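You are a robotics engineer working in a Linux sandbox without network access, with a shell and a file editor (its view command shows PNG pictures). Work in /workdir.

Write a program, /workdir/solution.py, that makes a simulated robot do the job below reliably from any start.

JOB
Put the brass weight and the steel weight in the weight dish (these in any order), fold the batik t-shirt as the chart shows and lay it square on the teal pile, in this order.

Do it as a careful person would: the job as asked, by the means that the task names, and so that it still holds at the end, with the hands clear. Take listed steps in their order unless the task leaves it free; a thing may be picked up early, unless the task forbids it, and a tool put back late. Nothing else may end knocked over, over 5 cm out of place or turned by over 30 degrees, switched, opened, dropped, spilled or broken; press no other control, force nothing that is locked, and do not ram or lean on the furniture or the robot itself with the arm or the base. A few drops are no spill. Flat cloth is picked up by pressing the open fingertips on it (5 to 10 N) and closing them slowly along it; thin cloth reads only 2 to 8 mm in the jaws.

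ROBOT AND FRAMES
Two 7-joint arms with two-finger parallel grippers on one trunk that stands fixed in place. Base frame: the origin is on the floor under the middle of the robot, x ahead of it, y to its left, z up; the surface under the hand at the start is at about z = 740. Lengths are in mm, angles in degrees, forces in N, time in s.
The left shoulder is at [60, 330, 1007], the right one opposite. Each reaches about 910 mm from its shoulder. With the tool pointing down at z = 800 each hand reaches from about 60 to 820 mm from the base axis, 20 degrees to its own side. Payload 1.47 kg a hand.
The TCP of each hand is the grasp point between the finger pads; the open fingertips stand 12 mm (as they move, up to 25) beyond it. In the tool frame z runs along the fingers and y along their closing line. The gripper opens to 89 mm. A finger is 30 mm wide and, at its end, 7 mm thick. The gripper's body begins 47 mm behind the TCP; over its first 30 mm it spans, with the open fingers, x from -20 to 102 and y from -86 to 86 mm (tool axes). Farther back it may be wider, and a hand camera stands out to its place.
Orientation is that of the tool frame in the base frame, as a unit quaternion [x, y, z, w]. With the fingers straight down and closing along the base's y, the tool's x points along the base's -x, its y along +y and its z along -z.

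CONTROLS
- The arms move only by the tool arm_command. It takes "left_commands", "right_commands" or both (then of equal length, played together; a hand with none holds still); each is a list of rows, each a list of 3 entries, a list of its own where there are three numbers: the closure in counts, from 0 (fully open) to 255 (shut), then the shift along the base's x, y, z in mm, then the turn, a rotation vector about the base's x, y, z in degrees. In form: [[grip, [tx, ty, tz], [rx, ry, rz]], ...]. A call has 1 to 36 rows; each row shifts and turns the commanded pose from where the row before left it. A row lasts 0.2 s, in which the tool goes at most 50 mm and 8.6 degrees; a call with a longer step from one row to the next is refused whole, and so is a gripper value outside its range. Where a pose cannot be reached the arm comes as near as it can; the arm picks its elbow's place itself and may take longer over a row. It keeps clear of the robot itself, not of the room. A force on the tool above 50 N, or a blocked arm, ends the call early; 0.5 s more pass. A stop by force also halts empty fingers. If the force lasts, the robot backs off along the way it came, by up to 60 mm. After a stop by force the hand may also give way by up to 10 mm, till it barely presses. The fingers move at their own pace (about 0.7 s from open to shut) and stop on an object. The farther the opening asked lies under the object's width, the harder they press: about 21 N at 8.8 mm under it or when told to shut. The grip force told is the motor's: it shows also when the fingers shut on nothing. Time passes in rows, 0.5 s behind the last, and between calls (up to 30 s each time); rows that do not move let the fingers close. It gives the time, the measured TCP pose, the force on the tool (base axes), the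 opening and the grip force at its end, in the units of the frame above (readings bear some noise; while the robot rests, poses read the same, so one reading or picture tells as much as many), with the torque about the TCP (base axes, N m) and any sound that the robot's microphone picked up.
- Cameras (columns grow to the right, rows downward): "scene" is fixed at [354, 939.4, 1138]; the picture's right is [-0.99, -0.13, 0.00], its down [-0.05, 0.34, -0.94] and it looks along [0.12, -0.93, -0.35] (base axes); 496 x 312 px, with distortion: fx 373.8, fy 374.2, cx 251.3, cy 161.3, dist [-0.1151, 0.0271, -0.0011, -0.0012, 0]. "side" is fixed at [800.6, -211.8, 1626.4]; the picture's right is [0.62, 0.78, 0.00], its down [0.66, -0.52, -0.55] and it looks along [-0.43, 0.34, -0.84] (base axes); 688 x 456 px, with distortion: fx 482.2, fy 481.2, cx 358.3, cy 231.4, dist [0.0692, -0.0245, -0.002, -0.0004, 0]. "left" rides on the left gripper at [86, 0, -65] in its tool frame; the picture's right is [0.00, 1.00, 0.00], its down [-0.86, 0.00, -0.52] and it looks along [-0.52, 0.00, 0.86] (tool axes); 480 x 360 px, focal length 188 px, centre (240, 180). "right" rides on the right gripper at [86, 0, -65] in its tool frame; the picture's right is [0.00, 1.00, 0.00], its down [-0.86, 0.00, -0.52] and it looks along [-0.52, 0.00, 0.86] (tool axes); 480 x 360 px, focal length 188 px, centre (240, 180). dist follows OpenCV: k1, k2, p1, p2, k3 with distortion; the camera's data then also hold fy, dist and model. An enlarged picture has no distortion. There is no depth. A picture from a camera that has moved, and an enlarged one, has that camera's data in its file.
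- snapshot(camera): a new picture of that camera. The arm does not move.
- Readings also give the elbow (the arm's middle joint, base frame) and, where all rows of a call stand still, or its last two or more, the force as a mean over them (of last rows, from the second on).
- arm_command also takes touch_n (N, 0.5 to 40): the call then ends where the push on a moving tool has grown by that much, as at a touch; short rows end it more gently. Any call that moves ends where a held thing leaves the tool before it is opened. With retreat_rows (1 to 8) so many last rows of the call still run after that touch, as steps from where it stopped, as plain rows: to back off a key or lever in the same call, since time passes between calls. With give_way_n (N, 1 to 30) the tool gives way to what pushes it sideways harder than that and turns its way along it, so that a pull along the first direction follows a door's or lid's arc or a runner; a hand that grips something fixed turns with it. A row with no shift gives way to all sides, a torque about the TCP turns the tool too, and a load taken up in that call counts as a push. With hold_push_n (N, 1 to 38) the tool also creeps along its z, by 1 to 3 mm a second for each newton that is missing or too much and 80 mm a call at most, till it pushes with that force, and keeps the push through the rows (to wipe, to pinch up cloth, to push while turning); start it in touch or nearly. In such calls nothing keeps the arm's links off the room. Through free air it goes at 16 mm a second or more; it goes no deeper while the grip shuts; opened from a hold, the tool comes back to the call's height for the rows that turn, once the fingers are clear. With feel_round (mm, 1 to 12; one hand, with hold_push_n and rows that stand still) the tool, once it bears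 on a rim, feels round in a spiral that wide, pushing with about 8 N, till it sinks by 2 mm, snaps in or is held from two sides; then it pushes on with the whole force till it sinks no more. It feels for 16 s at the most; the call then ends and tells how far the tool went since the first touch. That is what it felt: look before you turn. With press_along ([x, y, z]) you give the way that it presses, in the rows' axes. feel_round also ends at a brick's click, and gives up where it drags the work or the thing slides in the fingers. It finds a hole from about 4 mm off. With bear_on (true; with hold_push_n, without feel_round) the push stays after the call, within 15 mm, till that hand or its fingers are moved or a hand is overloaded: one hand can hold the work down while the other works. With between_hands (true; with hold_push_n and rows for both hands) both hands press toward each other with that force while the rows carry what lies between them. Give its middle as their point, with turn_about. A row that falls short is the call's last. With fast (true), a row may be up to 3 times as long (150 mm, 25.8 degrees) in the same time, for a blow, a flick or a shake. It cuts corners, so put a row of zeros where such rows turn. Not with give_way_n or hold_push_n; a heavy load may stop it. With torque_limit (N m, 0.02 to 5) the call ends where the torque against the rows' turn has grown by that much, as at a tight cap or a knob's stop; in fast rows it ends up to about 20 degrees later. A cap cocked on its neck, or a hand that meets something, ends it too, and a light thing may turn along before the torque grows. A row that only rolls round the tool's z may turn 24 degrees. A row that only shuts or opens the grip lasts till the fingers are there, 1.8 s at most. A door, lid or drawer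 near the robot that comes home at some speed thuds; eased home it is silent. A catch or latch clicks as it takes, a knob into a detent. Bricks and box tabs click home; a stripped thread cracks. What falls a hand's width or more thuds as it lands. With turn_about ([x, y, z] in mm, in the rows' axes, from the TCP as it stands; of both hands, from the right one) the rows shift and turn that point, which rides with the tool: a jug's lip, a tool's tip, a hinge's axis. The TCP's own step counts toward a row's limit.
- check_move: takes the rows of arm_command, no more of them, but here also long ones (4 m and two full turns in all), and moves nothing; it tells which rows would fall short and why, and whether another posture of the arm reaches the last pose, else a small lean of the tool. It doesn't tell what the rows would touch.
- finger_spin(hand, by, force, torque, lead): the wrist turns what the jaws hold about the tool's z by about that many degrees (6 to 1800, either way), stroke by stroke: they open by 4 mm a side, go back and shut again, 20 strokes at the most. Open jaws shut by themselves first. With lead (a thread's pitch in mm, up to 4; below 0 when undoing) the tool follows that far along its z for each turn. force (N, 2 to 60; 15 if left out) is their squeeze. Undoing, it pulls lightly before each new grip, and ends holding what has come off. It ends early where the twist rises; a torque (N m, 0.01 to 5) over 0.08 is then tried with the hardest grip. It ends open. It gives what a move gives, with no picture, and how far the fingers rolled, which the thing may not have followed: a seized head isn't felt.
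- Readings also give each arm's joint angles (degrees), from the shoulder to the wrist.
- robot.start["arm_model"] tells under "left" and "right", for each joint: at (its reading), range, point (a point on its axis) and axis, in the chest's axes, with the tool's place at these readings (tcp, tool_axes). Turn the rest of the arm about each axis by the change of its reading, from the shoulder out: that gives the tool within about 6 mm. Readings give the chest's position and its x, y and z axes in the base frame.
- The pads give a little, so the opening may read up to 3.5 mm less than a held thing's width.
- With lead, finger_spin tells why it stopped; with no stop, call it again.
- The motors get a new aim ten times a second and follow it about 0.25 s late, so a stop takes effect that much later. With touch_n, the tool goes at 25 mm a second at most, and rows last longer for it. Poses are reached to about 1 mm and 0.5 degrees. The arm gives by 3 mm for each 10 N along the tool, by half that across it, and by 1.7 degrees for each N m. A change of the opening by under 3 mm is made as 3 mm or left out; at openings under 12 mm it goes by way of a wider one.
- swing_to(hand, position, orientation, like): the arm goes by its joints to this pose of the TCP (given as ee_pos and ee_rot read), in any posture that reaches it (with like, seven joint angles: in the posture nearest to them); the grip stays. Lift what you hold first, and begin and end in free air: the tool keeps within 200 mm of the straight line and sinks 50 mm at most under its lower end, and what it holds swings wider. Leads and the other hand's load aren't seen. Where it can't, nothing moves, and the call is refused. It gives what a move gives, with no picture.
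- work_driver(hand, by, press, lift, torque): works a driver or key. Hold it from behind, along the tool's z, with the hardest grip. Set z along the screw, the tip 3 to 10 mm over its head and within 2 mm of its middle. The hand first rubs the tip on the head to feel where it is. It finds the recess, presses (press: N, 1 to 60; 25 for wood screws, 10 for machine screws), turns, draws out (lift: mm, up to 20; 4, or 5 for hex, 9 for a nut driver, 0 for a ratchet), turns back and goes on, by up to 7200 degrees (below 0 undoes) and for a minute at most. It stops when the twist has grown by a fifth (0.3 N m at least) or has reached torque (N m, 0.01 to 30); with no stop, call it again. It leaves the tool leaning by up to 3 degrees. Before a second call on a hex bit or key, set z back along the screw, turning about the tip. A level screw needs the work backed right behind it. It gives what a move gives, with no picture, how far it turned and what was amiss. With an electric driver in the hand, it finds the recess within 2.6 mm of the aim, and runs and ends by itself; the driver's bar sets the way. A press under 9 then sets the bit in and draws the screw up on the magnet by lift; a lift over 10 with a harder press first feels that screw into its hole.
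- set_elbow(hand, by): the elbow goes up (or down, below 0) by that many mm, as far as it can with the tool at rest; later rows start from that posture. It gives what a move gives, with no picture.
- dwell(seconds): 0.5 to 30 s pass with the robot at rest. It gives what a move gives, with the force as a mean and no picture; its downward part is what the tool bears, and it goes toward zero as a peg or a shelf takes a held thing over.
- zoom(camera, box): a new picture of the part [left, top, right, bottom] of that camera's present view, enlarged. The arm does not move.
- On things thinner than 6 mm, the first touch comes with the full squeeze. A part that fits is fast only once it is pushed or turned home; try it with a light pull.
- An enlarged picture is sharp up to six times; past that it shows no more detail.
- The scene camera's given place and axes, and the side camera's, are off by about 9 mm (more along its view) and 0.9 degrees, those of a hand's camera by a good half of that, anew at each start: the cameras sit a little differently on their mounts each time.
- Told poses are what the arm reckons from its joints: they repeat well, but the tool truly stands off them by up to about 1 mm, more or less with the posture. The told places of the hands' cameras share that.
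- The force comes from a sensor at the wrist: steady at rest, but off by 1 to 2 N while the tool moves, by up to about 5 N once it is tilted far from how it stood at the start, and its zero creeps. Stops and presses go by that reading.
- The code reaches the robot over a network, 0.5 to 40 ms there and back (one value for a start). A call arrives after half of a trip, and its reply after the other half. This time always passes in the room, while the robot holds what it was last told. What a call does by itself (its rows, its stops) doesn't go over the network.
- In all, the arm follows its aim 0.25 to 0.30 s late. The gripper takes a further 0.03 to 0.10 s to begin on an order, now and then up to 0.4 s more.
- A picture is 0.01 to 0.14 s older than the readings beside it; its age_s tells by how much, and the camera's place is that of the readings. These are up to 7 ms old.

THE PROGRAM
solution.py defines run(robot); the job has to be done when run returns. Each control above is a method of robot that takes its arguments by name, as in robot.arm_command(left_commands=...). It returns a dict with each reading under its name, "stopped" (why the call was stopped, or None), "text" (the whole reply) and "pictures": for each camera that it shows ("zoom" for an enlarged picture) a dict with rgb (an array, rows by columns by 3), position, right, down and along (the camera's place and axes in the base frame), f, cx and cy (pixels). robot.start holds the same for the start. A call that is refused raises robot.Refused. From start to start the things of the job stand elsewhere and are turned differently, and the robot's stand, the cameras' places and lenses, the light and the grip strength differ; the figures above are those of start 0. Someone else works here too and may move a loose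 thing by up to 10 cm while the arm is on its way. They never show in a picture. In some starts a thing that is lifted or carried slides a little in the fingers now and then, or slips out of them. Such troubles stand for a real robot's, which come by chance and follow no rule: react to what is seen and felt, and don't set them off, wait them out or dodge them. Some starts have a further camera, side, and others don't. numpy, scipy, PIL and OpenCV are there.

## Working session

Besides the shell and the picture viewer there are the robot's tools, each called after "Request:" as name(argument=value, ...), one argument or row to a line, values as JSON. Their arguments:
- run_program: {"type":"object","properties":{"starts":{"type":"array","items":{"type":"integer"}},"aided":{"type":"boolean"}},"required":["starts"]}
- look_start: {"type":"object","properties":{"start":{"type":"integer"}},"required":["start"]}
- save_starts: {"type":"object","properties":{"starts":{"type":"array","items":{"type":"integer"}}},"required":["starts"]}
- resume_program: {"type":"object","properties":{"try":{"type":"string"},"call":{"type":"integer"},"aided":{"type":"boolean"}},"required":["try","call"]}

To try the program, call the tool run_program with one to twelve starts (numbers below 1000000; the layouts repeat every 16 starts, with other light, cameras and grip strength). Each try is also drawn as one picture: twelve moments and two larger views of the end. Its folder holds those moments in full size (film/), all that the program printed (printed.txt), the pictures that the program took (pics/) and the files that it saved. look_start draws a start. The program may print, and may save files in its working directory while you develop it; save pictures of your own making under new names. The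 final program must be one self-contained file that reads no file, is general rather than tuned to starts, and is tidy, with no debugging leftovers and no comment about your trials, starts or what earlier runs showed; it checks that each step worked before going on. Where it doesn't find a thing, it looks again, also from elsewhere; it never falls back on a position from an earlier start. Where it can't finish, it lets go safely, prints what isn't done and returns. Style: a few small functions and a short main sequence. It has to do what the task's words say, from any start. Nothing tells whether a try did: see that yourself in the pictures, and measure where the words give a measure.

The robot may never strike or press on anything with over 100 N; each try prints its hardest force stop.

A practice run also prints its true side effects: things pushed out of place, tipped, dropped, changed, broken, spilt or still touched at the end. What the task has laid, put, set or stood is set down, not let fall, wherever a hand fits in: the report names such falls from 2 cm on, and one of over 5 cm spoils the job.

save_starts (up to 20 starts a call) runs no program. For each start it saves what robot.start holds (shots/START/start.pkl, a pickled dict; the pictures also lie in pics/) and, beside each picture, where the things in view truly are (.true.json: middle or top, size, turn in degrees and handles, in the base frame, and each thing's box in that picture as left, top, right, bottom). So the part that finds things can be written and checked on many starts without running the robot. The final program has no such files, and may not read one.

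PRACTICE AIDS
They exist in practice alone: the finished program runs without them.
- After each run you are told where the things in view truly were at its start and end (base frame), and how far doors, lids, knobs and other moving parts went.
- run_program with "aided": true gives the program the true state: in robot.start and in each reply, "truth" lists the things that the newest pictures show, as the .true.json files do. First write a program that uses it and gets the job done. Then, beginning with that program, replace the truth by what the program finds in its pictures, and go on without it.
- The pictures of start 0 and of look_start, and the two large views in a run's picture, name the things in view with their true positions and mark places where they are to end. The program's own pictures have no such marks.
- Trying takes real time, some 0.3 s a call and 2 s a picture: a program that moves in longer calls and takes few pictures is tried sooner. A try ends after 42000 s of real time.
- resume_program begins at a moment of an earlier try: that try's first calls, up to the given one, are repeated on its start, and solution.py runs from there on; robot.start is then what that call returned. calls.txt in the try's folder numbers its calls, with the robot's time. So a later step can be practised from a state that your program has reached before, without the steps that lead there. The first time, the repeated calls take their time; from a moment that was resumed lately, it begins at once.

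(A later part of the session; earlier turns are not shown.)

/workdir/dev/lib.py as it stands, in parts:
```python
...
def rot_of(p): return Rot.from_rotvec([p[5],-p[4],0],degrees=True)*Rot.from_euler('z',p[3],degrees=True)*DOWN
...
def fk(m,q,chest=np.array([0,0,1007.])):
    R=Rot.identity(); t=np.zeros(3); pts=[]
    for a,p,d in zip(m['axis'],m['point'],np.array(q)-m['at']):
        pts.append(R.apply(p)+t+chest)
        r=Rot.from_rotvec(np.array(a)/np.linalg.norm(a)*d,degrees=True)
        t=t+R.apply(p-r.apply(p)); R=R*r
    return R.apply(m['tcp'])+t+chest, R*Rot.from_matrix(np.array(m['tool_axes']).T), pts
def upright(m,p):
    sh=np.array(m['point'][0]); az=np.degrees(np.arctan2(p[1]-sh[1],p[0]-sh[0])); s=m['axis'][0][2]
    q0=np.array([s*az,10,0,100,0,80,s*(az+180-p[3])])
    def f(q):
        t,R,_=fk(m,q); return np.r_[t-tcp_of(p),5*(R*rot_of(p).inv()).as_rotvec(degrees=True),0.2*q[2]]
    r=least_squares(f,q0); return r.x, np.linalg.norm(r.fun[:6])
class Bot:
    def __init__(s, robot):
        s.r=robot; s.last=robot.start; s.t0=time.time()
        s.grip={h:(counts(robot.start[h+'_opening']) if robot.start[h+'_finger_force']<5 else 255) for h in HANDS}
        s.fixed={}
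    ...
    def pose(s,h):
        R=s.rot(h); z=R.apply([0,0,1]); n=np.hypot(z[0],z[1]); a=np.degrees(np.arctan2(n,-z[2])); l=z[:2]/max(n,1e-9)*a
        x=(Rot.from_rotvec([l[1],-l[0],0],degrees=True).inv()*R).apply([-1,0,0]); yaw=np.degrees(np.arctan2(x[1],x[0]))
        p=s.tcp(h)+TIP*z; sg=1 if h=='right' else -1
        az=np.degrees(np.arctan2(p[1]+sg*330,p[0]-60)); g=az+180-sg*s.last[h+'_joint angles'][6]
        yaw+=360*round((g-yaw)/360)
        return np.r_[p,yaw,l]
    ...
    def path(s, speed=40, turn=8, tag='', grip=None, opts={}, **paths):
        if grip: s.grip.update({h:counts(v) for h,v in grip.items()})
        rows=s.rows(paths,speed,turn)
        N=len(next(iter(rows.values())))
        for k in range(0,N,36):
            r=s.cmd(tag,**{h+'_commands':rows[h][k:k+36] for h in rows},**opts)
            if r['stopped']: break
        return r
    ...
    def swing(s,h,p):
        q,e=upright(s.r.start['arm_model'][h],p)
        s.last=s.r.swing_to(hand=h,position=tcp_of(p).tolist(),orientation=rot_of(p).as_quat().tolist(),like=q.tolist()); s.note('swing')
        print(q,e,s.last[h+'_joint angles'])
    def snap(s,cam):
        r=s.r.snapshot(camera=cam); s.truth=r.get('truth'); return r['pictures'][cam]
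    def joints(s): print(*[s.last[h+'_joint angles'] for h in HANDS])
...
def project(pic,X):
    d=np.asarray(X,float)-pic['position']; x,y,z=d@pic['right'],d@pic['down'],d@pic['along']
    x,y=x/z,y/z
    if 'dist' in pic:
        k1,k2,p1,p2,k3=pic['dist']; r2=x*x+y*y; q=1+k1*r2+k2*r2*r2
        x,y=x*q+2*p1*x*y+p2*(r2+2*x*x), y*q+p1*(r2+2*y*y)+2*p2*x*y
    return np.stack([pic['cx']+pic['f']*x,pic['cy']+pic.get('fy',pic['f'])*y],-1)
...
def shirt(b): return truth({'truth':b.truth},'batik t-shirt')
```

View /tmp/a.png

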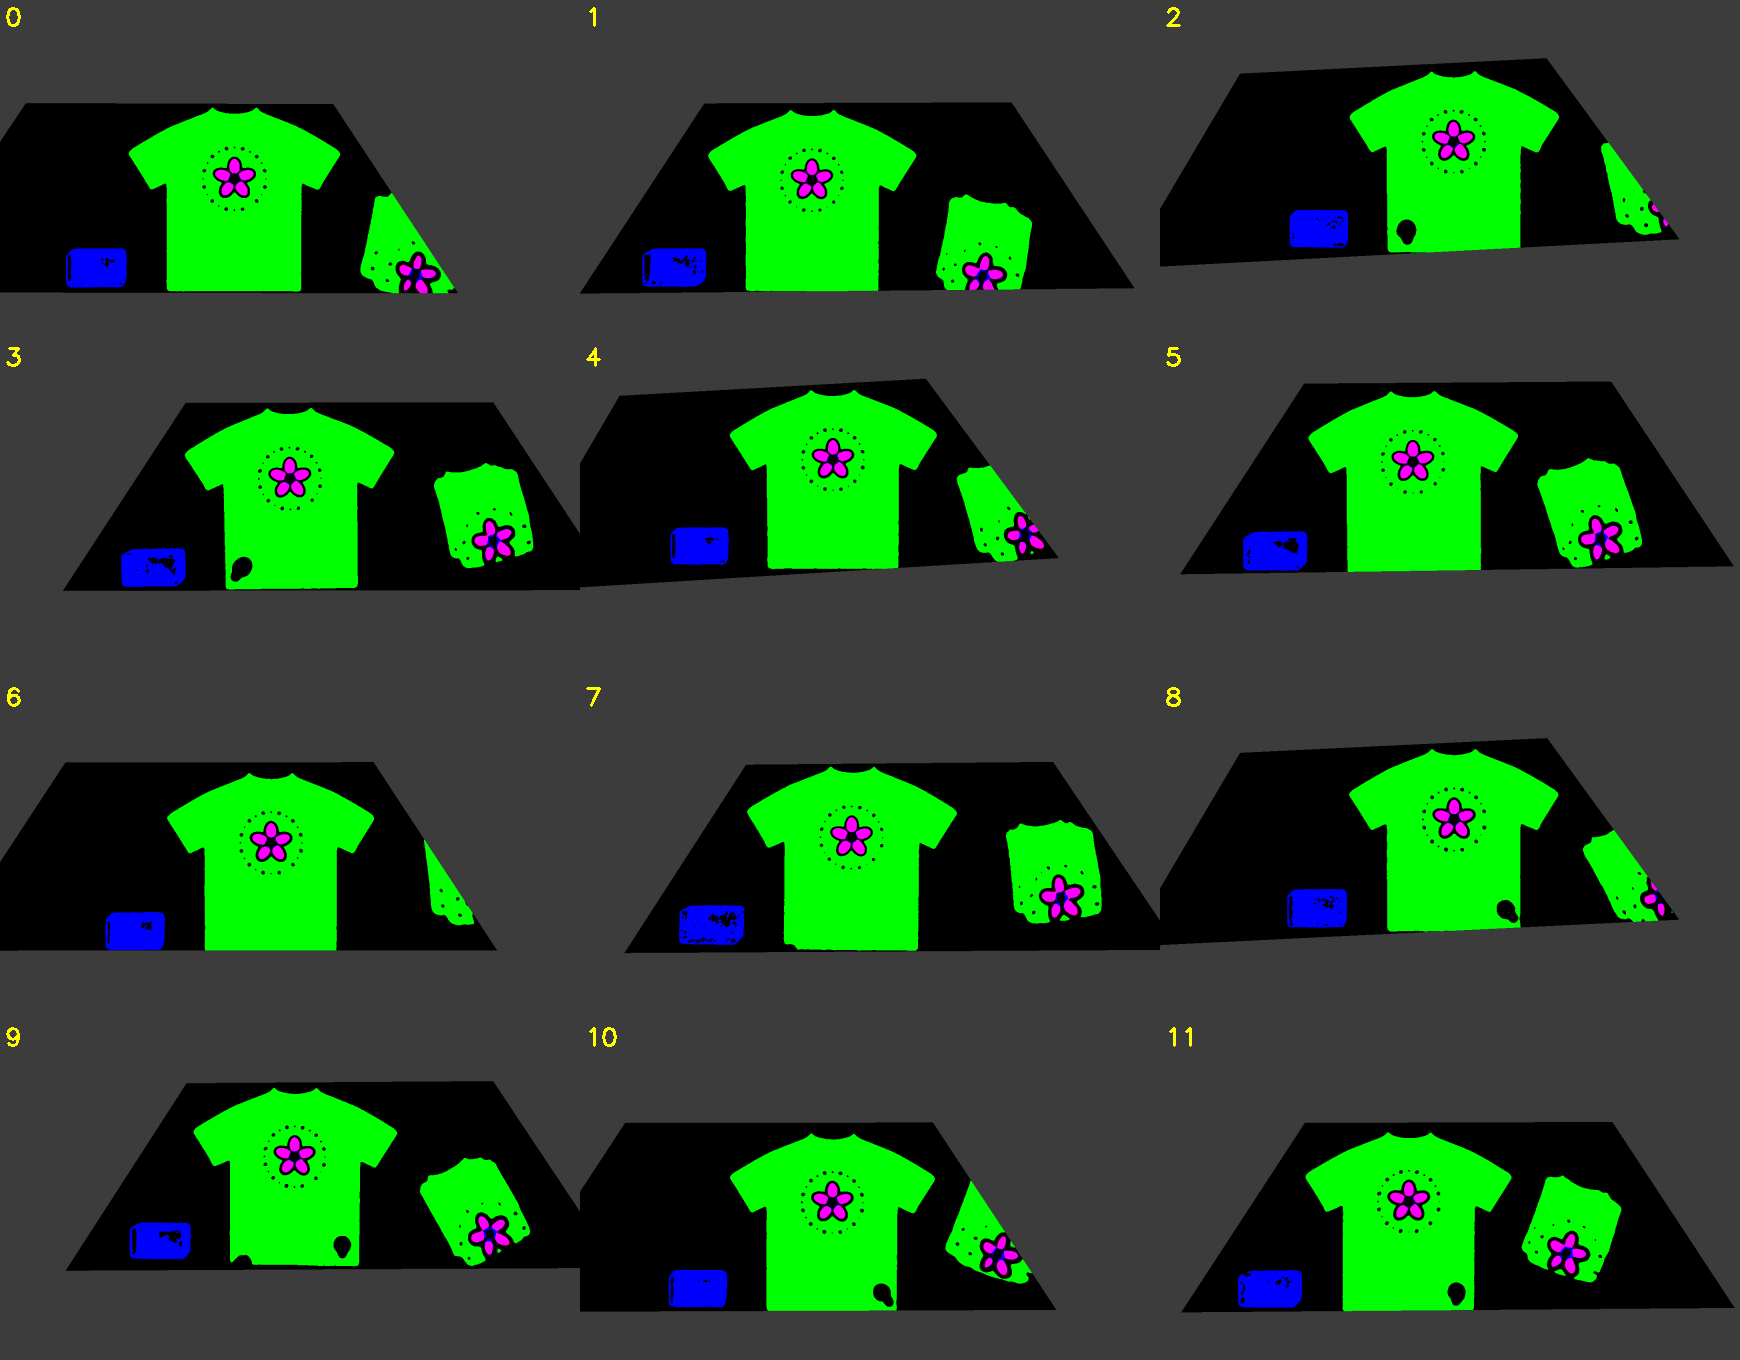

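```bash
cd /workdir && python3 -c "
import pickle
d=pickle.load(open('runs/007_start6/survey.pkl','rb'))['start']['arm_model']
for h in d: print(h,d[h])
" && cat > dev/main.py <<'E'
"""Puts both weights in the dish, folds the t-shirt as the chart shows and lays it on the pile.

A pose is [x, y, z of the fingertips, yaw, lean toward x, lean toward y]. At yaw 180 the fingers
close along y and the hand's camera is on the far side. Shirt measures are u (from the hem toward
the collar) and v (to the left of that).
"""
import cv2
import numpy as np
from scipy import ndimage
from scipy.optimize import least_squares
from scipy.spatial.transform import Rotation

HANDS = ('left', 'right')
SIDE = {'left': 1, 'right': -1}
SHOULDER = {hand: np.array([60, 330 * SIDE[hand], 1007.0]) for hand in HANDS}
TIP = 25.0                  # nearly shut fingertips beyond the TCP
CAMERA_AHEAD = 86.0
TABLE = 740.0
PILE_TOP = TABLE + 42
FOLDED_WIDTH = 182.0
MAP_ORIGIN, MAP_SIZE = np.array([100, -850]), (850, 1450)
CLEAR_ROWS = 220            # picture rows above the open fingers
STILL = [0, 0, 0]

K = dict(hop=30, hoff=4, hz=22, near='right', hlean=0, hu=18, fop=44, foff=-9, fforce=7, fdrag=15, fz=24, farc=0)


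class Failed(Exception):
    """A step did not work."""


def unit(angle):
    return np.array([np.cos(np.radians(angle)), np.sin(np.radians(angle))])


def other(hand):
    return HANDS[1 - HANDS.index(hand)]


# ---------------------------------------------------------------- seeing

class View:
    """A hand camera's picture, with the camera's pose corrected for its mounting error."""

    def __init__(self, picture, error):
        self.picture = picture
        axes = np.array([picture[k] for k in ('right', 'down', 'along')], float).T
        self.position = picture['position'] + axes @ error[:3]
        lens = [[picture['f'], 0, picture['cx'] - 0.5], [0, picture['f'], picture['cy'] - 0.5], [0, 0, 1]]
        self.projection = lens @ (axes @ Rotation.from_rotvec(error[3:], degrees=True).as_matrix()).T

    def pixel(self, point):
        p = self.projection @ (point - self.position)
        return p[:2] / p[2]

    def point(self, pixel, z):
        ray = np.linalg.solve(self.projection, np.r_[pixel, 1])
        return (self.position + ray * (z - self.position[2]) / ray[2])[:2]

    def map(self, z):
        """The level z from above (1 mm a pixel, columns along x) in log colours, and where it is seen."""
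        rgb = np.log(self.picture['rgb'][:CLEAR_ROWS].astype(np.float32) + 8)
        light = rgb.min(axis=2)
        rgb -= np.median(rgb[light >= np.percentile(light, 90)], axis=0)
        plane = self.projection @ np.c_[np.eye(3)[:, :2], np.r_[MAP_ORIGIN, z] - self.position]
        image, seen = (cv2.warpPerspective(a, plane, MAP_SIZE, flags=cv2.INTER_LINEAR | cv2.WARP_INVERSE_MAP)
                       for a in (rgb, np.ones_like(light)))
        return cv2.GaussianBlur(image, (0, 0), 1.2), cv2.erode(seen, np.ones((7, 7))) > 0.999

    def blobs(self, colour, z, least):
        """The filled patches of a colour that are larger than least (mm2), each with whether it is seen whole."""
        image, seen = self.map(z)
        r, g, b = cv2.split(image)
        red = (r - g > 0.45) & (g - b < 0.25)
        mask = {'red': red,
                'teal': (g - r > 0.25) & (b - r > 0.15),
                'wood': (r - g > 0.25) & (r - b > 0.45) & (r - g > 0.8 * (g - b))}[colour] & seen
        labels, _ = ndimage.label(mask)
        areas = np.bincount(labels[mask], minlength=1)
        patches = [ndimage.binary_fill_holes(labels == k) for k in np.argsort(-areas) if areas[k] > least]
        return [(patch, seen[grown(patch, 2)].all()) for patch in patches]

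    def rings(self, z, radius):
        """How much of a circle of this radius stands out round each place of the map (1 at most)."""
        image, seen = self.map(z)
        gx, gy = cv2.Sobel(image, -1, 1, 0) / 8, cv2.Sobel(image, -1, 0, 1) / 8
        weight = seen / ((gx * gx + gy * gy).sum(2) + 0.03 ** 2)
        y, x = np.mgrid[-radius - 5:radius + 6, -radius - 5:radius + 6]
        ring = np.exp(-((np.hypot(x, y) - radius) / 2) ** 2)
        ring, angle = ring / ring.sum(), 2 * np.arctan2(y, x)
        return (cv2.filter2D((gx * gx - gy * gy).sum(2) * weight, -1, ring * np.cos(angle))
                + cv2.filter2D(2 * (gx * gy).sum(2) * weight, -1, ring * np.sin(angle)))


def grown(mask, by):
    return cv2.dilate(mask.astype(np.uint8), np.ones((2 * by + 1, 2 * by + 1))) > 0


def points_of(mask):
    return np.argwhere(mask)[:, ::-1] + MAP_ORIGIN


def hull(mask):
    outline = cv2.convexHull(cv2.findNonZero(mask.astype(np.uint8)))
    return cv2.fillConvexPoly(np.zeros(mask.shape, np.uint8), outline, 1) > 0


def span(values):
    """The ends of an evenly filled range, unmoved by a few strays."""
    low, high = np.percentile(values, [5, 95])
    return np.array([low, high]) + np.array([-1, 1]) * (high - low) / 18


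class Shape:
    """A flat thing in a frame that is square with its edges, with u nearest to the given heading."""

    def __init__(self, mask, heading):
        smooth = cv2.GaussianBlur(mask.astype(np.float32), (0, 0), 5)
        normals = cv2.Sobel(smooth, -1, 1, 0) + 1j * cv2.Sobel(smooth, -1, 0, 1)
        normals = normals[abs(normals) > 0.2]
        off = (np.angle(normals, deg=True) - heading + 45) % 90 - 45
        turns = np.arange(-45, 45, 0.25)
        votes = [np.exp(-(((off - turn + 45) % 90 - 45) / 5) ** 2).sum() for turn in turns]
        self.heading = heading + turns[np.argmax(votes)]
        self.axes = np.array([unit(self.heading), unit(self.heading + 90)])
        self.u, self.v = self.axes @ points_of(mask).T
        self.area = len(self.u)
        self.middle = self.at(span(self.u).mean(), span(self.v).mean())
        self.size = np.array([np.ptp(span(self.u)), np.ptp(span(self.v))])

    def at(self, u, v):
        return np.array([u, v]) @ self.axes

    def sides(self, u, half=15):
        return span(self.v[abs(self.u - u) < half])

    def ends(self, v, half=8):
        return span(self.u[abs(self.v - v) < half])


def flower_in(view, z):
    """The middle of the five petals on the largest piece of cloth in view."""
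    cloth = view.blobs('teal', z, 15000)
    petals = [points_of(patch).mean(0) for patch, whole in view.blobs('red', z, 150)
              if whole and cloth and cloth[0][0][patch].all()]
    return np.mean(petals, axis=0) if len(petals) == 5 else None


def weights_in(view):
    """The places where a round foot with a knob above it stands."""
    score = (view.rings(TABLE + 11, 22) + view.rings(TABLE + 33, 11)) / 2
    for patch, _ in view.blobs('red', TABLE + 11, 150):
        if patch.sum() < 900:
            score[grown(patch, 20)] = 0
    peaks = (score == cv2.dilate(score, np.ones((41, 41)))) & (score > 0.45)
    return list(points_of(peaks)[np.argsort(-score[peaks])].astype(float))


def dish_in(view):
    for patch, whole in view.blobs('wood', TABLE + 20, 3000):
        dish = Shape(hull(patch), 90)
        if whole and np.allclose(sorted(dish.size), [85, 140], atol=22):
            return dish if dish.size[0] > dish.size[1] else Shape(hull(patch), 0)
    return None


def cloth_in(view, near, heading, z, convex=False):
    """The piece of teal cloth that lies at this place, if all of it is seen."""
    for patch, whole in view.blobs('teal', z, 15000):
        if whole and np.linalg.norm(points_of(patch).mean(0) - near) < 160:
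            return Shape(hull(patch) if convex else patch, heading)
    return None


# ---------------------------------------------------------------- moving

def pose(xy, z, yaw=180, lean=(0, 0)):
    return np.array([*xy, z, yaw, *lean], float)


def shifted(poses, xy=(0, 0), z=0):
    return {hand: p + pose(xy, z, 0) for hand, p in poses.items()}


def rotation(p):
    return Rotation.from_rotvec([p[5], -p[4], 0], degrees=True) * Rotation.from_euler('yz', [180, p[3]], degrees=True)


def tcp(p):
    return p[:3] - TIP * rotation(p).apply([0, 0, 1])


def bearing(hand, p):
    return np.degrees(np.arctan2(*(p[:2] - SHOULDER[hand][:2])[::-1]))


def distance(hand, xy):
    return np.linalg.norm(xy - SHOULDER[hand][:2])


def reachable(hand, p, way=None):
    """The pose with the fingers leant away from the shoulder as far as the arm's length demands."""
    p = p.copy()
    for _ in range(60):
        axis = rotation(p).apply([0, 0, 1])
        wrist = p[:3] - 272 * axis - SHOULDER[hand]
        if np.hypot(wrist @ axis, np.linalg.norm(np.cross(wrist, axis)) - 76) < 632:
            break
        p[4:] += unit(bearing(hand, p) if way is None else way)
    return p


def elbow_up(model, hand, p):
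    """The joint angles that reach the pose with the arm in an upright plane."""
    def miss(angles):
        place, turn = np.array(model['tcp'], float), Rotation.from_matrix(np.transpose(model['tool_axes']))
        for axis, point, change in reversed(list(zip(model['axis'], model['point'], angles - model['at']))):
            joint = Rotation.from_rotvec(np.multiply(axis, change), degrees=True)
            place, turn = point + joint.apply(place - point), joint * turn
        place[2] += SHOULDER[hand][2]
        return np.r_[place - tcp(p), 5 * (turn * rotation(p).inv()).as_rotvec(degrees=True), 0.2 * angles[2]]
    swivel = -SIDE[hand] * bearing(hand, p)
    return least_squares(miss, [swivel, 10, 0, 100, 0, 80, swivel - SIDE[hand] * (180 - p[3])]).x


def counts(opening):
    return int(round(255 * (1 - opening / 89)))


class Arms:
    """The two arms and their cameras."""

    def __init__(self, robot):
        self.robot = robot
        self.state = robot.start
        self.closure = {hand: 0 for hand in HANDS}
        self.camera_error = {hand: np.zeros(6) for hand in HANDS}

    def pose(self, hand):
        turn = Rotation.from_quat(self.state[hand + '_ee_rot'])
        axis = turn.apply([0, 0, 1])
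        slant = max(np.hypot(*axis[:2]), 1e-9)
        tip = self.state[hand + '_ee_pos'] + TIP * axis
        p = pose(tip[:2], tip[2], 0, axis[:2] / slant * np.degrees(np.arctan2(slant, -axis[2])))
        yaw = -(rotation(p).inv() * turn).as_rotvec(degrees=True)[2]
        wound = bearing(hand, p) + 180 + SIDE[hand] * self.state[hand + '_joint angles'][6]
        p[3] = yaw + 360 * round((wound - yaw) / 360)
        return p

    def opening(self, hand):
        return self.state[hand + '_opening']

    def command(self, rows, **options):
        self.state = self.robot.arm_command(**{hand + '_commands': rows[hand] for hand in rows}, **options)
        if self.state['stopped']:
            raise Failed(self.state['stopped'])

    def move(self, *waypoints, step=45, **options):
        """Takes the hands through waypoints ({hand: pose}), by at most step mm a row."""
        last = {hand: self.pose(hand) for hand in waypoints[0]}
        rows = {hand: [] for hand in last}
        for goal in waypoints:
            count = int(max(max(np.linalg.norm(tcp(goal[hand]) - tcp(last[hand])) / step,
                                np.linalg.norm((goal[hand] - last[hand])[3:]) / 7.5) for hand in last)) + 1
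            for hand in last:
                way = np.linspace(last[hand], goal[hand], count + 1)
                rows[hand] += [[self.closure[hand], (tcp(b) - tcp(a)).tolist(),
                                (rotation(b) * rotation(a).inv()).as_rotvec(degrees=True).tolist()]
                               for a, b in zip(way, way[1:])]
            last = goal
        for first in range(0, len(rows[hand]), 36):
            self.command({hand: rows[hand][first:first + 36] for hand in rows}, **options)

    def swing(self, hand, p):
        """Goes through free air to the pose and ends with the elbow up."""
        like = elbow_up(self.robot.start['arm_model'][hand], hand, p)
        self.state = self.robot.swing_to(hand=hand, position=tcp(p).tolist(),
                                         orientation=rotation(p).as_quat().tolist(), like=like.tolist())

    def grip(self, hands, opening):
        self.closure.update({hand: counts(opening) for hand in hands})
        self.command({hand: [[self.closure[hand], STILL, STILL]] for hand in hands})

    def park(self, hand):
        rest = pose((340, 480 * SIDE[hand]), 960)
        if np.linalg.norm(self.pose(hand)[:3] - rest[:3]) > 20:
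            self.swing(hand, rest)

    def look(self, hand, p):
        """A picture from this pose, with the other hand out of the way."""
        self.park(other(hand))
        self.closure[hand] = 0
        self.move({hand: reachable(hand, p)})
        return View(self.robot.snapshot(camera=hand)['pictures'][hand], self.camera_error[hand])

    def look_at(self, xy, z, hand=None):
        """A picture from the height z that has this place well inside it."""
        hand = hand or min(HANDS, key=lambda h: distance(h, xy))
        return self.look(hand, pose(xy + [0.34 * (z + 90 - TABLE) - CAMERA_AHEAD, 0], z))

    def find(self, name, finder, xy, z, hand=None):
        """Looks at a place, then round it from higher up, till the finder sees its thing."""
        for shift in ([0, 0], [0, 0], [-90, 0], [90, 0], [0, -150], [0, 150]):
            found = finder(self.look_at(np.add(xy, shift), z, hand))
            if found is not None:
                return found
            z = 1060
        raise Failed(f'cannot find {name}')


def calibrate(arms, hand, flower):
    """Finds the camera's mounting error from pictures of the flower at several turns and heights."""
    sightings = []
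    for turn, z, behind, aside in ((0, 1020, 110, 0), (0, 900, 40, 110), (0, 900, 110, -40), (90, 900, 130, -70),
                                   (90, 1000, 30, 60), (-70, 900, 30, 80), (-70, 1000, 90, -20)):
        ahead = unit(turn * SIDE[hand])
        place = flower + (behind - CAMERA_AHEAD) * ahead - aside * SIDE[hand] * np.array([ahead[1], -ahead[0]])
        view = arms.look(hand, pose(place, z, 180 + turn * SIDE[hand]))
        seen = flower_in(view, TABLE + 4)
        if seen is not None:
            sightings.append((view.picture, view.pixel(np.r_[seen, TABLE + 4])))
    if len(sightings) < 4:
        raise Failed('cannot see the flower to set the cameras by')

    def misfit(x):
        gaps = [View(picture, x[:6]).point(pixel, TABLE + 4) - x[6:] for picture, pixel in sightings]
        return np.r_[np.ravel(gaps) / 0.7, x[:3] / 4, x[3:6] / 0.4]
    fit = least_squares(misfit, np.r_[np.zeros(6), flower], loss='soft_l1', f_scale=2)
    print('calib', hand, len(sightings), fit.x.round(2), (fit.fun[:-6] * .7).round(1))
    arms.camera_error[hand] = fit.x[:6]
    return fit.x[6:]


# ---------------------------------------------------------------- the weights

def in_dish(dish, xy):
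    return (abs(dish.axes @ (xy - dish.middle)) < [50, 25]).all()


def loose_weights(arms, dish, flower):
    """The weights that stand outside the dish, the nearest to it first."""
    found = []
    for hand in HANDS:
        for xy in weights_in(arms.look_at(flower + [-170, 190 * SIDE[hand]], 1000, hand)):
            if not in_dish(dish, xy) and all(np.linalg.norm(xy - known) > 30 for known in found):
                found.append(xy)
    return sorted(found, key=lambda xy: np.linalg.norm(xy - dish.middle))


def carry_weight(arms, weight, dish, slot):
    """Takes a weight by its knob and sets it down in one half of the dish."""
    hand = min(HANDS, key=lambda h: max(distance(h, weight), distance(h, dish.middle)))

    def nearest(view):
        return min((xy for xy in weights_in(view) if not in_dish(dish, xy) and np.linalg.norm(xy - weight) < 130),
                   key=lambda xy: np.linalg.norm(xy - weight), default=None)
    weight = arms.find('the weight', nearest, weight, 880, hand)
    print('weight', weight)
    knob = {hand: reachable(hand, pose(weight, TABLE + 16))}
    arms.closure[hand] = counts(50)
    arms.move(shifted(knob, z=50))
    arms.move(knob, touch_n=6)
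    arms.grip([hand], 0)
    if not 10 < arms.opening(hand) < 26:
        raise Failed('the knob is not in the fingers')
    place = {hand: reachable(hand, pose(dish.middle + 28 * slot * dish.axes[0], TABLE + 21.5))}
    arms.move(shifted(knob, z=32), shifted(place, z=27), place, step=30)
    arms.grip([hand], 32)
    arms.move(shifted(place, z=90))


def put_weights(arms, flower):
    for slot in (1, -1, 0, 0, 0):
        dish = arms.find('the dish', dish_in, flower + [-220, 300], 1000)
        view = arms.look_at(dish.middle, 880)
        dish = dish_in(view) or dish
        inside = [xy for xy in weights_in(view) if in_dish(dish, xy)]
        print('dish', dish.middle, dish.heading, dish.size, inside)
        if len(inside) == 2:
            return
        slot = -np.sign((inside[0] - dish.middle) @ dish.axes[0]) if inside else 1
        loose = loose_weights(arms, dish, flower)
        print('loose', loose)
        try:
            if loose:
                carry_weight(arms, loose[0], dish, slot)
        except Failed as why:
            print('retry', why)
            let_go(arms)
    raise Failed('the weights are not both in the dish')


# ---------------------------------------------------------------- the shirt

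def let_go(arms):
    arms.grip(HANDS, 45)
    arms.move({hand: pose(arms.pose(hand)[:2], max(arms.pose(hand)[2], 850), arms.pose(hand)[3], arms.pose(hand)[4:])
               for hand in HANDS})


def pinch(arms, grips, opening, force=7):
    """Presses the open fingertips on the cloth and closes them along it."""
    for hand in grips:
        arms.swing(hand, reachable(hand, shifted(grips, z=110)[hand]))
    arms.closure.update({hand: counts(opening) for hand in grips})
    arms.move(shifted(grips, z=40), grips)
    steps = [opening] * 2 + list(np.linspace(opening, 0, 4)) + [0] * 2
    arms.closure.update({hand: 255 for hand in grips})
    arms.command({hand: [[counts(s), STILL, STILL] for s in steps] for hand in grips},
                 hold_push_n=force, press_along=[0, 0, -1])
    mark(arms, 'pinch', grips)
    if min(arms.opening(hand) for hand in grips) < 1.2:
        raise Failed('the cloth is not in the fingers')


def release(arms, poses, way):
    """Opens the fingers and strokes the pinched edge flat along the way it was laid."""
    mark(arms, 'release', poses)
    arms.grip(poses, 22)
    arms.move(shifted(poses, 45 * way), shifted(poses, 45 * way, 80), step=20)


def mark(arms, name, hands=()):
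    pass


def turn_face_down(arms, shirt):
    """Lifts the shirt by its left fold line and lays it down across the table, back up and that side folded in."""
    middle = shirt.sides(shirt.u.min() + 100, 60).mean()
    hem, top = shirt.ends(middle + 90)
    print('shirt', shirt.heading, shirt.at(hem, middle), top - hem)
    length = top - hem - 29
    start, centre = shirt.at(hem + 18 + length / 2, middle + 90), shirt.at(hem, middle)
    slant = np.linalg.norm(reachable('right', pose(shirt.at(top - 11, middle + 90), TABLE + 10, 180, 20 * shirt.axes[0]),
                                     shirt.heading)[4:])

    def line(xy, z, heading, lean=20):
        return {'left': reachable('left', pose(xy - length / 2 * unit(heading), z, 180 + heading)),
                'right': reachable('right', pose(xy + length / 2 * unit(heading), z + 15 * np.sin(np.radians(lean)),
                                                 180 + heading, lean * unit(heading)))}
    pinch(arms, line(start, TABLE + 6, shirt.heading, slant), 32)
    end = np.array([max(centre[0] + 25, 318), centre[1]])
    lift = np.array([min(start[0], 490), start[1] - 60])
    arms.move(line(start - [0, 10], TABLE + 50, shirt.heading, slant), line(lift, TABLE + 220, shirt.heading - 10),
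              line(lift - [0, 30], TABLE + 345, -30), line(end + [322, 0], TABLE + 350, -75),
              line(end + [352, 0], TABLE + 345, -90), step=35)
    mark(arms, 'hang')
    laid = line(end, TABLE + 12, -90)
    arms.move(line(end + [332, 0], TABLE + 315, -90), line(end + [222, 0], TABLE + 210, -90),
              line(end + [42, 0], TABLE + 47, -90), laid, step=25)
    release(arms, laid, np.array([-1, 0]))
    return end + [150, 0]


def fold(arms, edges, way, travel, yaws, height, opening=30, off=4, leans={}):
    """Pinches an edge at two points ({hand: place}) and lays each of them travel[hand] farther along the way."""
    grips = {hand: reachable(hand, pose(edges[hand] + (opening / 2 - off) * way, TABLE + 6 + K.get('dz', 0), yaws[hand])) for hand in edges}
    pinch(arms, grips, opening)
    arc = []
    for angle in np.radians(np.arange(15, 181, 15)):
        share = (1 - np.cos(angle)) / 2
        arc.append({})
        for hand in edges:
            reach = travel[hand] - 2 * (opening - off) - 3
            z = TABLE + 6 + (height - 6) * angle / np.pi + 0.4 * reach * np.sin(angle)
            lean = np.array(leans.get(hand, (0, 0))) * min(1, angle / 1.2)
            arc[-1][hand] = reachable(hand, pose(grips[hand][:2] + share * reach * way, z, yaws[hand], lean))
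    arms.move(*arc, step=35)
    release(arms, arc[-1], way)


def fold_side(arms, shirt):
    """Folds the far side and its sleeve in."""
    hem = shirt.u.min()
    near, far = shirt.sides(hem + 40)
    hem = shirt.ends(far - 25)[0]
    tip = shirt.v.max()
    cuff = shirt.u[shirt.v > tip - 12].mean() - 4
    print('half', shirt.heading, shirt.at(hem, near), far - near, shirt.sides(hem + 220) - near, tip - shirt.sides(cuff, 5)[0], cuff - hem, shirt.u.max() - hem)
    edges = {'left': shirt.at(hem + 20, far), 'right': shirt.at(cuff, tip)}
    travel = {'left': 2 * (far - near - FOLDED_WIDTH) - 9, 'right': 2 * (tip - shirt.sides(cuff, 25)[0] - FOLDED_WIDTH) - 9}
    fold(arms, edges, -shirt.axes[1], travel, {hand: 180 + shirt.heading for hand in HANDS}, 13)
    return shirt.at(hem + 220, near + FOLDED_WIDTH / 2 + 14)


def fold_hem(arms, strip):
    """Folds the hem up to the collar."""
    hem = strip.u.min()
    middle = strip.sides(hem + 40).mean()
    target = strip.sides(hem + 400).mean()
    print('strip', strip.heading, strip.at(hem, middle), [np.ptp(strip.sides(hem + u)).round() for u in (30, 130, 230, 340, 400)], target - middle, strip.u.max() - hem)
    near = K['near']
    offsets = {near: -65, other(near): 65}
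    hems = {hand: strip.ends(middle + offsets[hand])[0] for hand in HANDS}
    edges = {hand: strip.at(hems[hand], middle + offsets[hand]) for hand in HANDS}
    travel = {hand: strip.u.max() - K['hu'] - hems[hand] for hand in HANDS}
    yaws = {near: strip.heading + (90 if near == 'left' else 450), other(near): strip.heading + 270}
    K['dz'] = 4
    fold(arms, edges, strip.axes[0], travel, yaws, K['hz'], K['hop'], K['hoff'], {near: (K['hlean'], 0)})
    return strip.at(strip.u.max() - 125, target)


def lay_on_pile(arms, packet, pile):
    """Lifts the folded shirt by its fold and lays it on the pile, turned over."""
    middle = span(packet.v).mean()
    crease = packet.ends(middle, 40)[0]
    length = packet.u.max() - crease
    print('packet', packet.heading, packet.middle, packet.size, length)
    print('pile', pile.heading, pile.middle, pile.size, np.ptp(pile.u))
    opening, off = K['fop'], K['foff']
    grip = pose(packet.at(crease + opening / 2 - off, middle), TABLE + 24, packet.heading + 270)
    pinch(arms, {'right': grip}, opening, K['fforce'])
    hang = length - 10
    way = pile.axes[0]
    end = pile.at(pile.ends(span(pile.v).mean(), 40)[0] + 18, span(pile.v).mean())

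    def over(ahead, z):
        return {'right': reachable('right', pose(end + ahead * way, PILE_TOP + z, pile.heading + 90))}
    top = pose(packet.at(crease + 0.8 * length, middle), TABLE + hang + 15, grip[3])
    arms.move({'right': grip + pose(10 * packet.axes[0], 50, 0)}, {'right': top}, {'right': top + pose((0, 0), 60, 0)}, step=25)
    mark(arms, 'hang', ['right'])
    far = length - 18 + K['fdrag']
    arms.move(over(far, hang + 35), step=30)
    mark(arms, 'over')
    arms.move(over(far - 8, hang), over(0.5 * far - K['farc'], 0.55 * hang + K['farc']), step=20)
    mark(arms, 'half')
    arms.move(over(25, K['fz'] + 25), over(0, K['fz']), step=20)
    release(arms, over(0, K['fz']), -way)


def run(robot):
    arms = Arms(robot)
    for hand in HANDS:
        arms.park(hand)
    flower = arms.find('the shirt', lambda view: flower_in(view, TABLE + 4), np.array([520, -50]), 1060, 'right')
    for hand in HANDS:
        flower = calibrate(arms, hand, flower)
    put_weights(arms, flower)

    def cloth(near, heading, level, z, convex=False):
        return arms.find('the shirt', lambda view: cloth_in(view, near, heading, level, convex), near, z, 'right')
    place = turn_face_down(arms, cloth(flower - [50, 0], 0, TABLE + 2, 1060))
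    place = fold_side(arms, cloth(place, -90, TABLE + 4, 1030))
    place = fold_hem(arms, cloth(place, -90, TABLE + 6, 960))
    pile = cloth(flower + [-130, -420], 0, PILE_TOP - 10, 1040, True)
    pile = cloth(pile.middle, 0, PILE_TOP - 10, 1000, True)
    lay_on_pile(arms, cloth(place, -90, TABLE + 10, 960), pile)
    done = cloth(pile.middle, pile.heading, PILE_TOP + 8, 1020, True)
    print('done', done.heading, done.middle, done.size)
    mark(arms, 'done')
E
cat > dev/harness.py <<'E'
import sys, time, pickle, re, os, traceback
sys.path.insert(0,'/workdir/dev')
import numpy as np
np.set_printoptions(precision=1, suppress=True, linewidth=220)
import lib
def start_no(): return int(re.findall(r'start(\d+)',os.getcwd())[-1])
def instrument(M, robot):
    sys.stdout=open('log.txt','a',buffering=1)
    t0=time.time(); rec=[]; fixed={}
    def save(): pickle.dump(rec,open('rec.pkl','wb'))
    def caller():
        return '/'.join(f.name for f in traceback.extract_stack() if f.filename==M.__file__ and f.name not in('run','command','move','<lambda>','cloth'))
    def note(a,tag,goal=None):
        r=a.state; ex=[k[:5]+' '+str(r[k])[:150] for k in r if 'out of reach' in k]
        print(f"[{tag}] t={r['time']:.0f} real={time.time()-t0:.0f} {(r.get('stopped') or '')[:90]}",*[f"| {h[0]} {a.pose(h)} Fz{r[h+'_force'][2]} o={r[h+'_opening']}" for h in M.HANDS],*['SHORT '+e for e in ex])
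    cmd=M.Arms.command; sw=M.Arms.swing; look=M.Arms.look
    def command(a,rows,**o):
        try: cmd(a,rows,**o)
        finally: note(a,caller())
    def swing(a,h,p):
        sw(a,h,p); note(a,caller())
    def look_(a,h,p):
        v=look(a,h,p); rec.append(dict(tag=caller(),kind='look',hand=h,pic=v.picture,err=a.camera_error[h].copy(),t=a.state['time'],truth=last.get('truth'))); save()
        return v
    last={}
    class R:
        def __getattr__(s,n): return getattr(robot,n)
        def snapshot(s,camera):
            r=robot.snapshot(camera=camera); last['truth']=r.get('truth'); r.pop('truth',None); return r
    def mark(a,name,hands=()):
        tag=caller()+':'+name
        for h in hands: rec.append(dict(tag=tag,kind='hand',hand=h,pic=robot.snapshot(camera=h)['pictures'][h]))
        if name!='pinch':
            p=a.pose('right')[:3].copy()
            if name=='done': p[2]=800; p[0]-=40
            elif name!='release': p[2]=(p[2]+740)/2
            pic=robot.start['pictures']['scene']; u,v=lib.project(pic,p); s=pic['f']*(330 if 'turn' in tag else 230)/np.linalg.norm(p-pic['position']); H,W=pic['rgb'].shape[:2]; sy=s*.7
            box=[int(max(0,u-s)),int(max(0,v-sy)),int(min(W,u+s)),int(min(H,v+sy))]
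            try: r=robot.zoom(camera='scene',box=box); rec.append(dict(tag=tag,kind='scene',pic=r['pictures']['zoom'],truth=r.get('truth')))
            except Exception as e: print('zoom',e)
        save()
    M.Arms.command=command; M.Arms.swing=swing; M.Arms.look=look_; M.mark=mark
    return R()
def go(M,robot,**K):
    R=instrument(M,robot); M.K.update(K); print(M.K)
    try: M.run(R)
    except Exception: traceback.print_exc(file=sys.stdout); print('CRASH',file=sys.__stdout__)
E
cat > solution.py <<'E'
import sys; sys.path.insert(0,'/workdir/dev')
import harness, main
def run(robot):
    main.turn_face_down=lambda *a: sys.exit
    def stop(arms,shirt):
        middle = shirt.sides(shirt.u.min() + 100, 60).mean(); hem, top = shirt.ends(middle + 90)
        print('shirt', shirt.heading, shirt.at(hem, middle), top - hem)
        f=shirt.at(hem+280,middle); T=main.PILE_TOP
        def cloth(near,z): return arms.find('pile', lambda view: main.cloth_in(view, near, 0, T-10, True), near, z, 'right')
        p=cloth(f+[-130,-420],1040); p=cloth(p.middle,1000)
        print('pile', p.heading, p.middle, p.size, main.np.ptp(p.u))
        raise main.Failed('enough')
    main.turn_face_down=stop
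    harness.go(main,robot)
E
python3 -c "
import sys; sys.path.insert(0,'dev')
import main as M, lib, pickle, numpy as np
p=M.pose((400,100),900,123,(10,-20)); print((M.rotation(p)*lib.rot_of(p).inv()).magnitude())
d=pickle.load(open('runs/007_start6/survey.pkl','rb')); S=d['start']
class R: start=S
a=M.Arms(R); b=lib.Bot(R)
for h in M.HANDS: print(a.pose(h),b.pose(h),M.elbow_up(S['arm_model'][h],h,p),lib.upright(S['arm_model'][h],p))
import time
for h,p,pic in d['views']:
    t=time.time(); v=M.View(pic,np.zeros(6)); D=M.dish_in(v); s=M.cloth_in(v,np.array([600,-30]),0,742); q=M.cloth_in(v,np.array([530,-440]),0,772,True)
    print(M.flower_in(v,744),M.weights_in(v),D and (D.middle,D.size,D.heading),s and (s.middle,s.heading),q and (q.middle,q.size,q.heading),round(time.time()-t,1))
"
```

```text
left {'at': [77.92, -25.86, -59.47, 122.38, -23.15, 72.78, -151.58], 'range': [[-175.0, 175.0], [-116.0, 118.0], [-175.0, 175.0], [-3.0, 181.0], [-175.0, 175.0], [-95.0, 178.0], [-175.0, 175.0]], 'point': [[60.0, 330.0, 0.0], [60.0, 330.0, 0.0], [33.3, 455.0, 263.7], [82.5, 441.0, 275.3], [403.5, 302.4, 242.4], [403.5, 302.4, 242.4], [470.5, 266.3, 145.5]], 'axis': [[0.0, 0.0, -1.0], [0.9779, 0.2092, 0.0], [0.0913, -0.4266, -0.8998], [0.3345, 0.8642, -0.3758], [-0.841, 0.4537, 0.2948], [0.4748, 0.8801, 0.0], [-0.0011, 0.0006, 1.0]], 'slides': [False, False, False, False, False, False, False], 'tcp': [470.7, 266.2, -4.3], 'tool_axes': [[-1.0, -0.0013, -0.0011], [-0.0013, 1.0, -0.0006], [0.0011, -0.0006, -1.0]]}
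right {'at': [83.57, -17.13, -52.56, 123.9, -14.67, 67.44, -142.1], 'range': [[-175.0, 175.0], [-116.0, 118.0], [-175.0, 175.0], [-3.0, 181.0], [-175.0, 175.0], [-95.0, 178.0], [-175.0, 175.0]], 'point': [[60.0, -330.0, 0.0], [60.0, -330.0, 0.0], [50.3, -415.7, 280.0], [95.2, -390.1, 289.4], [379.1, -193.0, 227.0], [379.1, -193.0, 227.0], [438.9, -146.3, 129.9]], 'axis': [[0.0, 0.0, 1.0], [-0.9937, 0.1119, 0.0], [-0.033, -0.2926, 0.9557], [-0.5192, 0.822, 0.2338], [0.7272, 0.5687, -0.3844], [-0.616, 0.7877, -0.0001], [-0.0006, -0.0005, -1.0]], 'slides': [False, False, False, False, False, False, False], 'tcp': [438.8, -146.3, -19.9], 'tool_axes': [[-1.0, -0.0022, 0.0006], [-0.0022, 1.0, -0.0005], [-0.0006, -0.0005, -1.0]]}
1.1464934308770756e-16
[470.6 266.6 977.8   0.1   0.1   0. ] [470.6 266.6 977.8   0.1   0.1   0. ] [ 29.6 -20.9  -0.  151.8  23.3  32.4 -45.4] (array([ 29.6, -20.9,  -0. , 151.8,  23.3,  32.4, -45.4]), np.float64(4.8258657992046604e-11))
[ 438.8 -146.2  962.2  360.1    0.     0. ] [ 438.8 -146.2  962.2  360.1    0.     0. ] [ 60.2  27.6  -0.   87.1 -18.8  78.8 123.1] (array([ 60.2,  27.6,  -0. ,  87.1, -18.8,  78.8, 123.1]), np.float64(1.1625253611346957e-09))
[653.6 -27.8] [array([473., 190.])] (array([443.5, 300.5]), array([136.5,  81. ]), np.float64(90.25)) None None 1.0
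[645.1 -21.9] [array([ 444., -233.])] None None None 0.9
[651.  -32.4] [array([471., 184.]), array([ 451., -239.])] (array([447.7, 292.4]), array([136.7,  87.8]), np.float64(90.25)) None None 1.2
[644.4 -31.9] [array([ 441., -239.]), array([ 501., -459.])] None None (array([ 535. , -450.2]), array([223.2, 178.1]), np.float64(17.75)) 1.1
[648.  -31.2] [array([ 447., -239.]), array([469., 185.])] None None None 0.8
None [] None None (array([ 529.1, -444.7]), array([221. , 181.7]), np.float64(17.0)) 0.8
None [array([470., 186.])] None None None 0.8
[645.5 -33.6] [array([ 441., -245.]), array([461., 187.])] None None None 1.1
None [array([469., 186.])] (array([444., 298.]), array([135.6,  86.7]), np.float64(90.0)) None None 0.6
[656.1 -33.3] [] None None None 0.8
```

```bash
cd /workdir && python3 - <<'E'
import re
s=open('dev/main.py').read()
s=s.replace('''CLEAR_ROWS = 220            # picture rows above the open fingers
''','')
s=s.replace('''        rgb = np.log(self.picture['rgb'][:CLEAR_ROWS].astype(np.float32) + 8)
        light = rgb.min(axis=2)
        rgb -= np.median(rgb[light >= np.percentile(light, 90)], axis=0)
''','''        rgb = np.log(self.picture['rgb'].astype(np.float32) + 8)
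        clear = np.zeros(rgb.shape[:2], np.float32)
        clear[:215] = clear[:260, 172:308] = 1      # above and between the open fingers
        light = rgb.min(axis=2)[:200]
        rgb -= np.median(rgb[:200][light >= np.percentile(light, 90)], axis=0)
''').replace("for a in (rgb, np.ones_like(light)))","for a in (rgb, clear))")
s=s.replace('''    for patch, _ in view.blobs('red', TABLE + 11, 150):
        if patch.sum() < 900:
            score[grown(patch, 20)] = 0
''','''    cloths = [hull(patch) for patch, _ in view.blobs('teal', TABLE + 11, 2000)]
    for petal, _ in view.blobs('red', TABLE + 11, 100):
        if any(cloth[petal].any() for cloth in cloths):
            score[grown(petal, 20)] = 0
''')
a=s.index('    def look_at('); b=s.index('def calibrate')
s=s[:a]+'''    def look_at(self, xy, z, hand=None, lean=0):
        """A picture from the height z with this place amid its clear part; at lean 15 it is from straight above."""
        hand = hand or min(HANDS, key=lambda h: distance(h, xy))
        p = pose(xy, z, 180, (lean, 0))
        for _ in range(3):
            leant = reachable(hand, p)
            camera, ray = rotation(leant).apply([[CAMERA_AHEAD, 0, -90], [-0.27, 0, 1]])
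            p[:2] = xy - (camera + ray * (TABLE - z - camera[2]) / ray[2])[:2]
        return self.look(hand, p)

    def find(self, name, finder, xy, z, hand=None, lean=0):
        """Looks at a place, then round it from higher up, till the finder sees its thing."""
        for shift in ([0, 0], [0, 0], [-70, 0], [70, 0], [0, -150], [0, 150]):
            found = finder(self.look_at(np.add(xy, shift), z, hand, lean))
            if found is not None:
                return found
            z = max(z, 1060)
        raise Failed(f'cannot find {name}')


'''+s[b:]
s=s.replace("np.array([520, -50]), 1060, 'right')","np.array([560, -50]), 1060, 'right', 15)")
s=s.replace("near, z, 'right')","near, z, 'right', 15)")
s=s.replace("cloth(flower - [50, 0], 0, TABLE + 2, 1060)","cloth(flower - [40, 0], 0, TABLE + 2, 1110)")
s=s.replace("return end + [150, 0]","return end + [160, 0]").replace("TABLE + 4, 1030))","TABLE + 4, 1060))")
s=s.replace("PILE_TOP - 10, 1040, True","PILE_TOP - 10, 1080, True").replace("PILE_TOP - 10, 1000, True","PILE_TOP - 10, 990, True")
open('dev/main.py','w').write(s)
E
sed -i "s/near, z, 'right')/near, z, 'right', 15)/; s/1040/1080/; s/,1000)/,990)/; /sys.exit/d" solution.py; cat solution.py
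```

```text
import sys; sys.path.insert(0,'/workdir/dev')
import harness, main
def run(robot):
    def stop(arms,shirt):
        middle = shirt.sides(shirt.u.min() + 100, 60).mean(); hem, top = shirt.ends(middle + 90)
        print('shirt', shirt.heading, shirt.at(hem, middle), top - hem)
        f=shirt.at(hem+280,middle); T=main.PILE_TOP
        def cloth(near,z): return arms.find('pile', lambda view: main.cloth_in(view, near, 0, T-10, True), near, z, 'right', 15)
        p=cloth(f+[-130,-420],1080); p=cloth(p.middle,990)
        print('pile', p.heading, p.middle, p.size, main.np.ptp(p.u))
        raise main.Failed('enough')
    main.turn_face_down=stop
    harness.go(main,robot)
```

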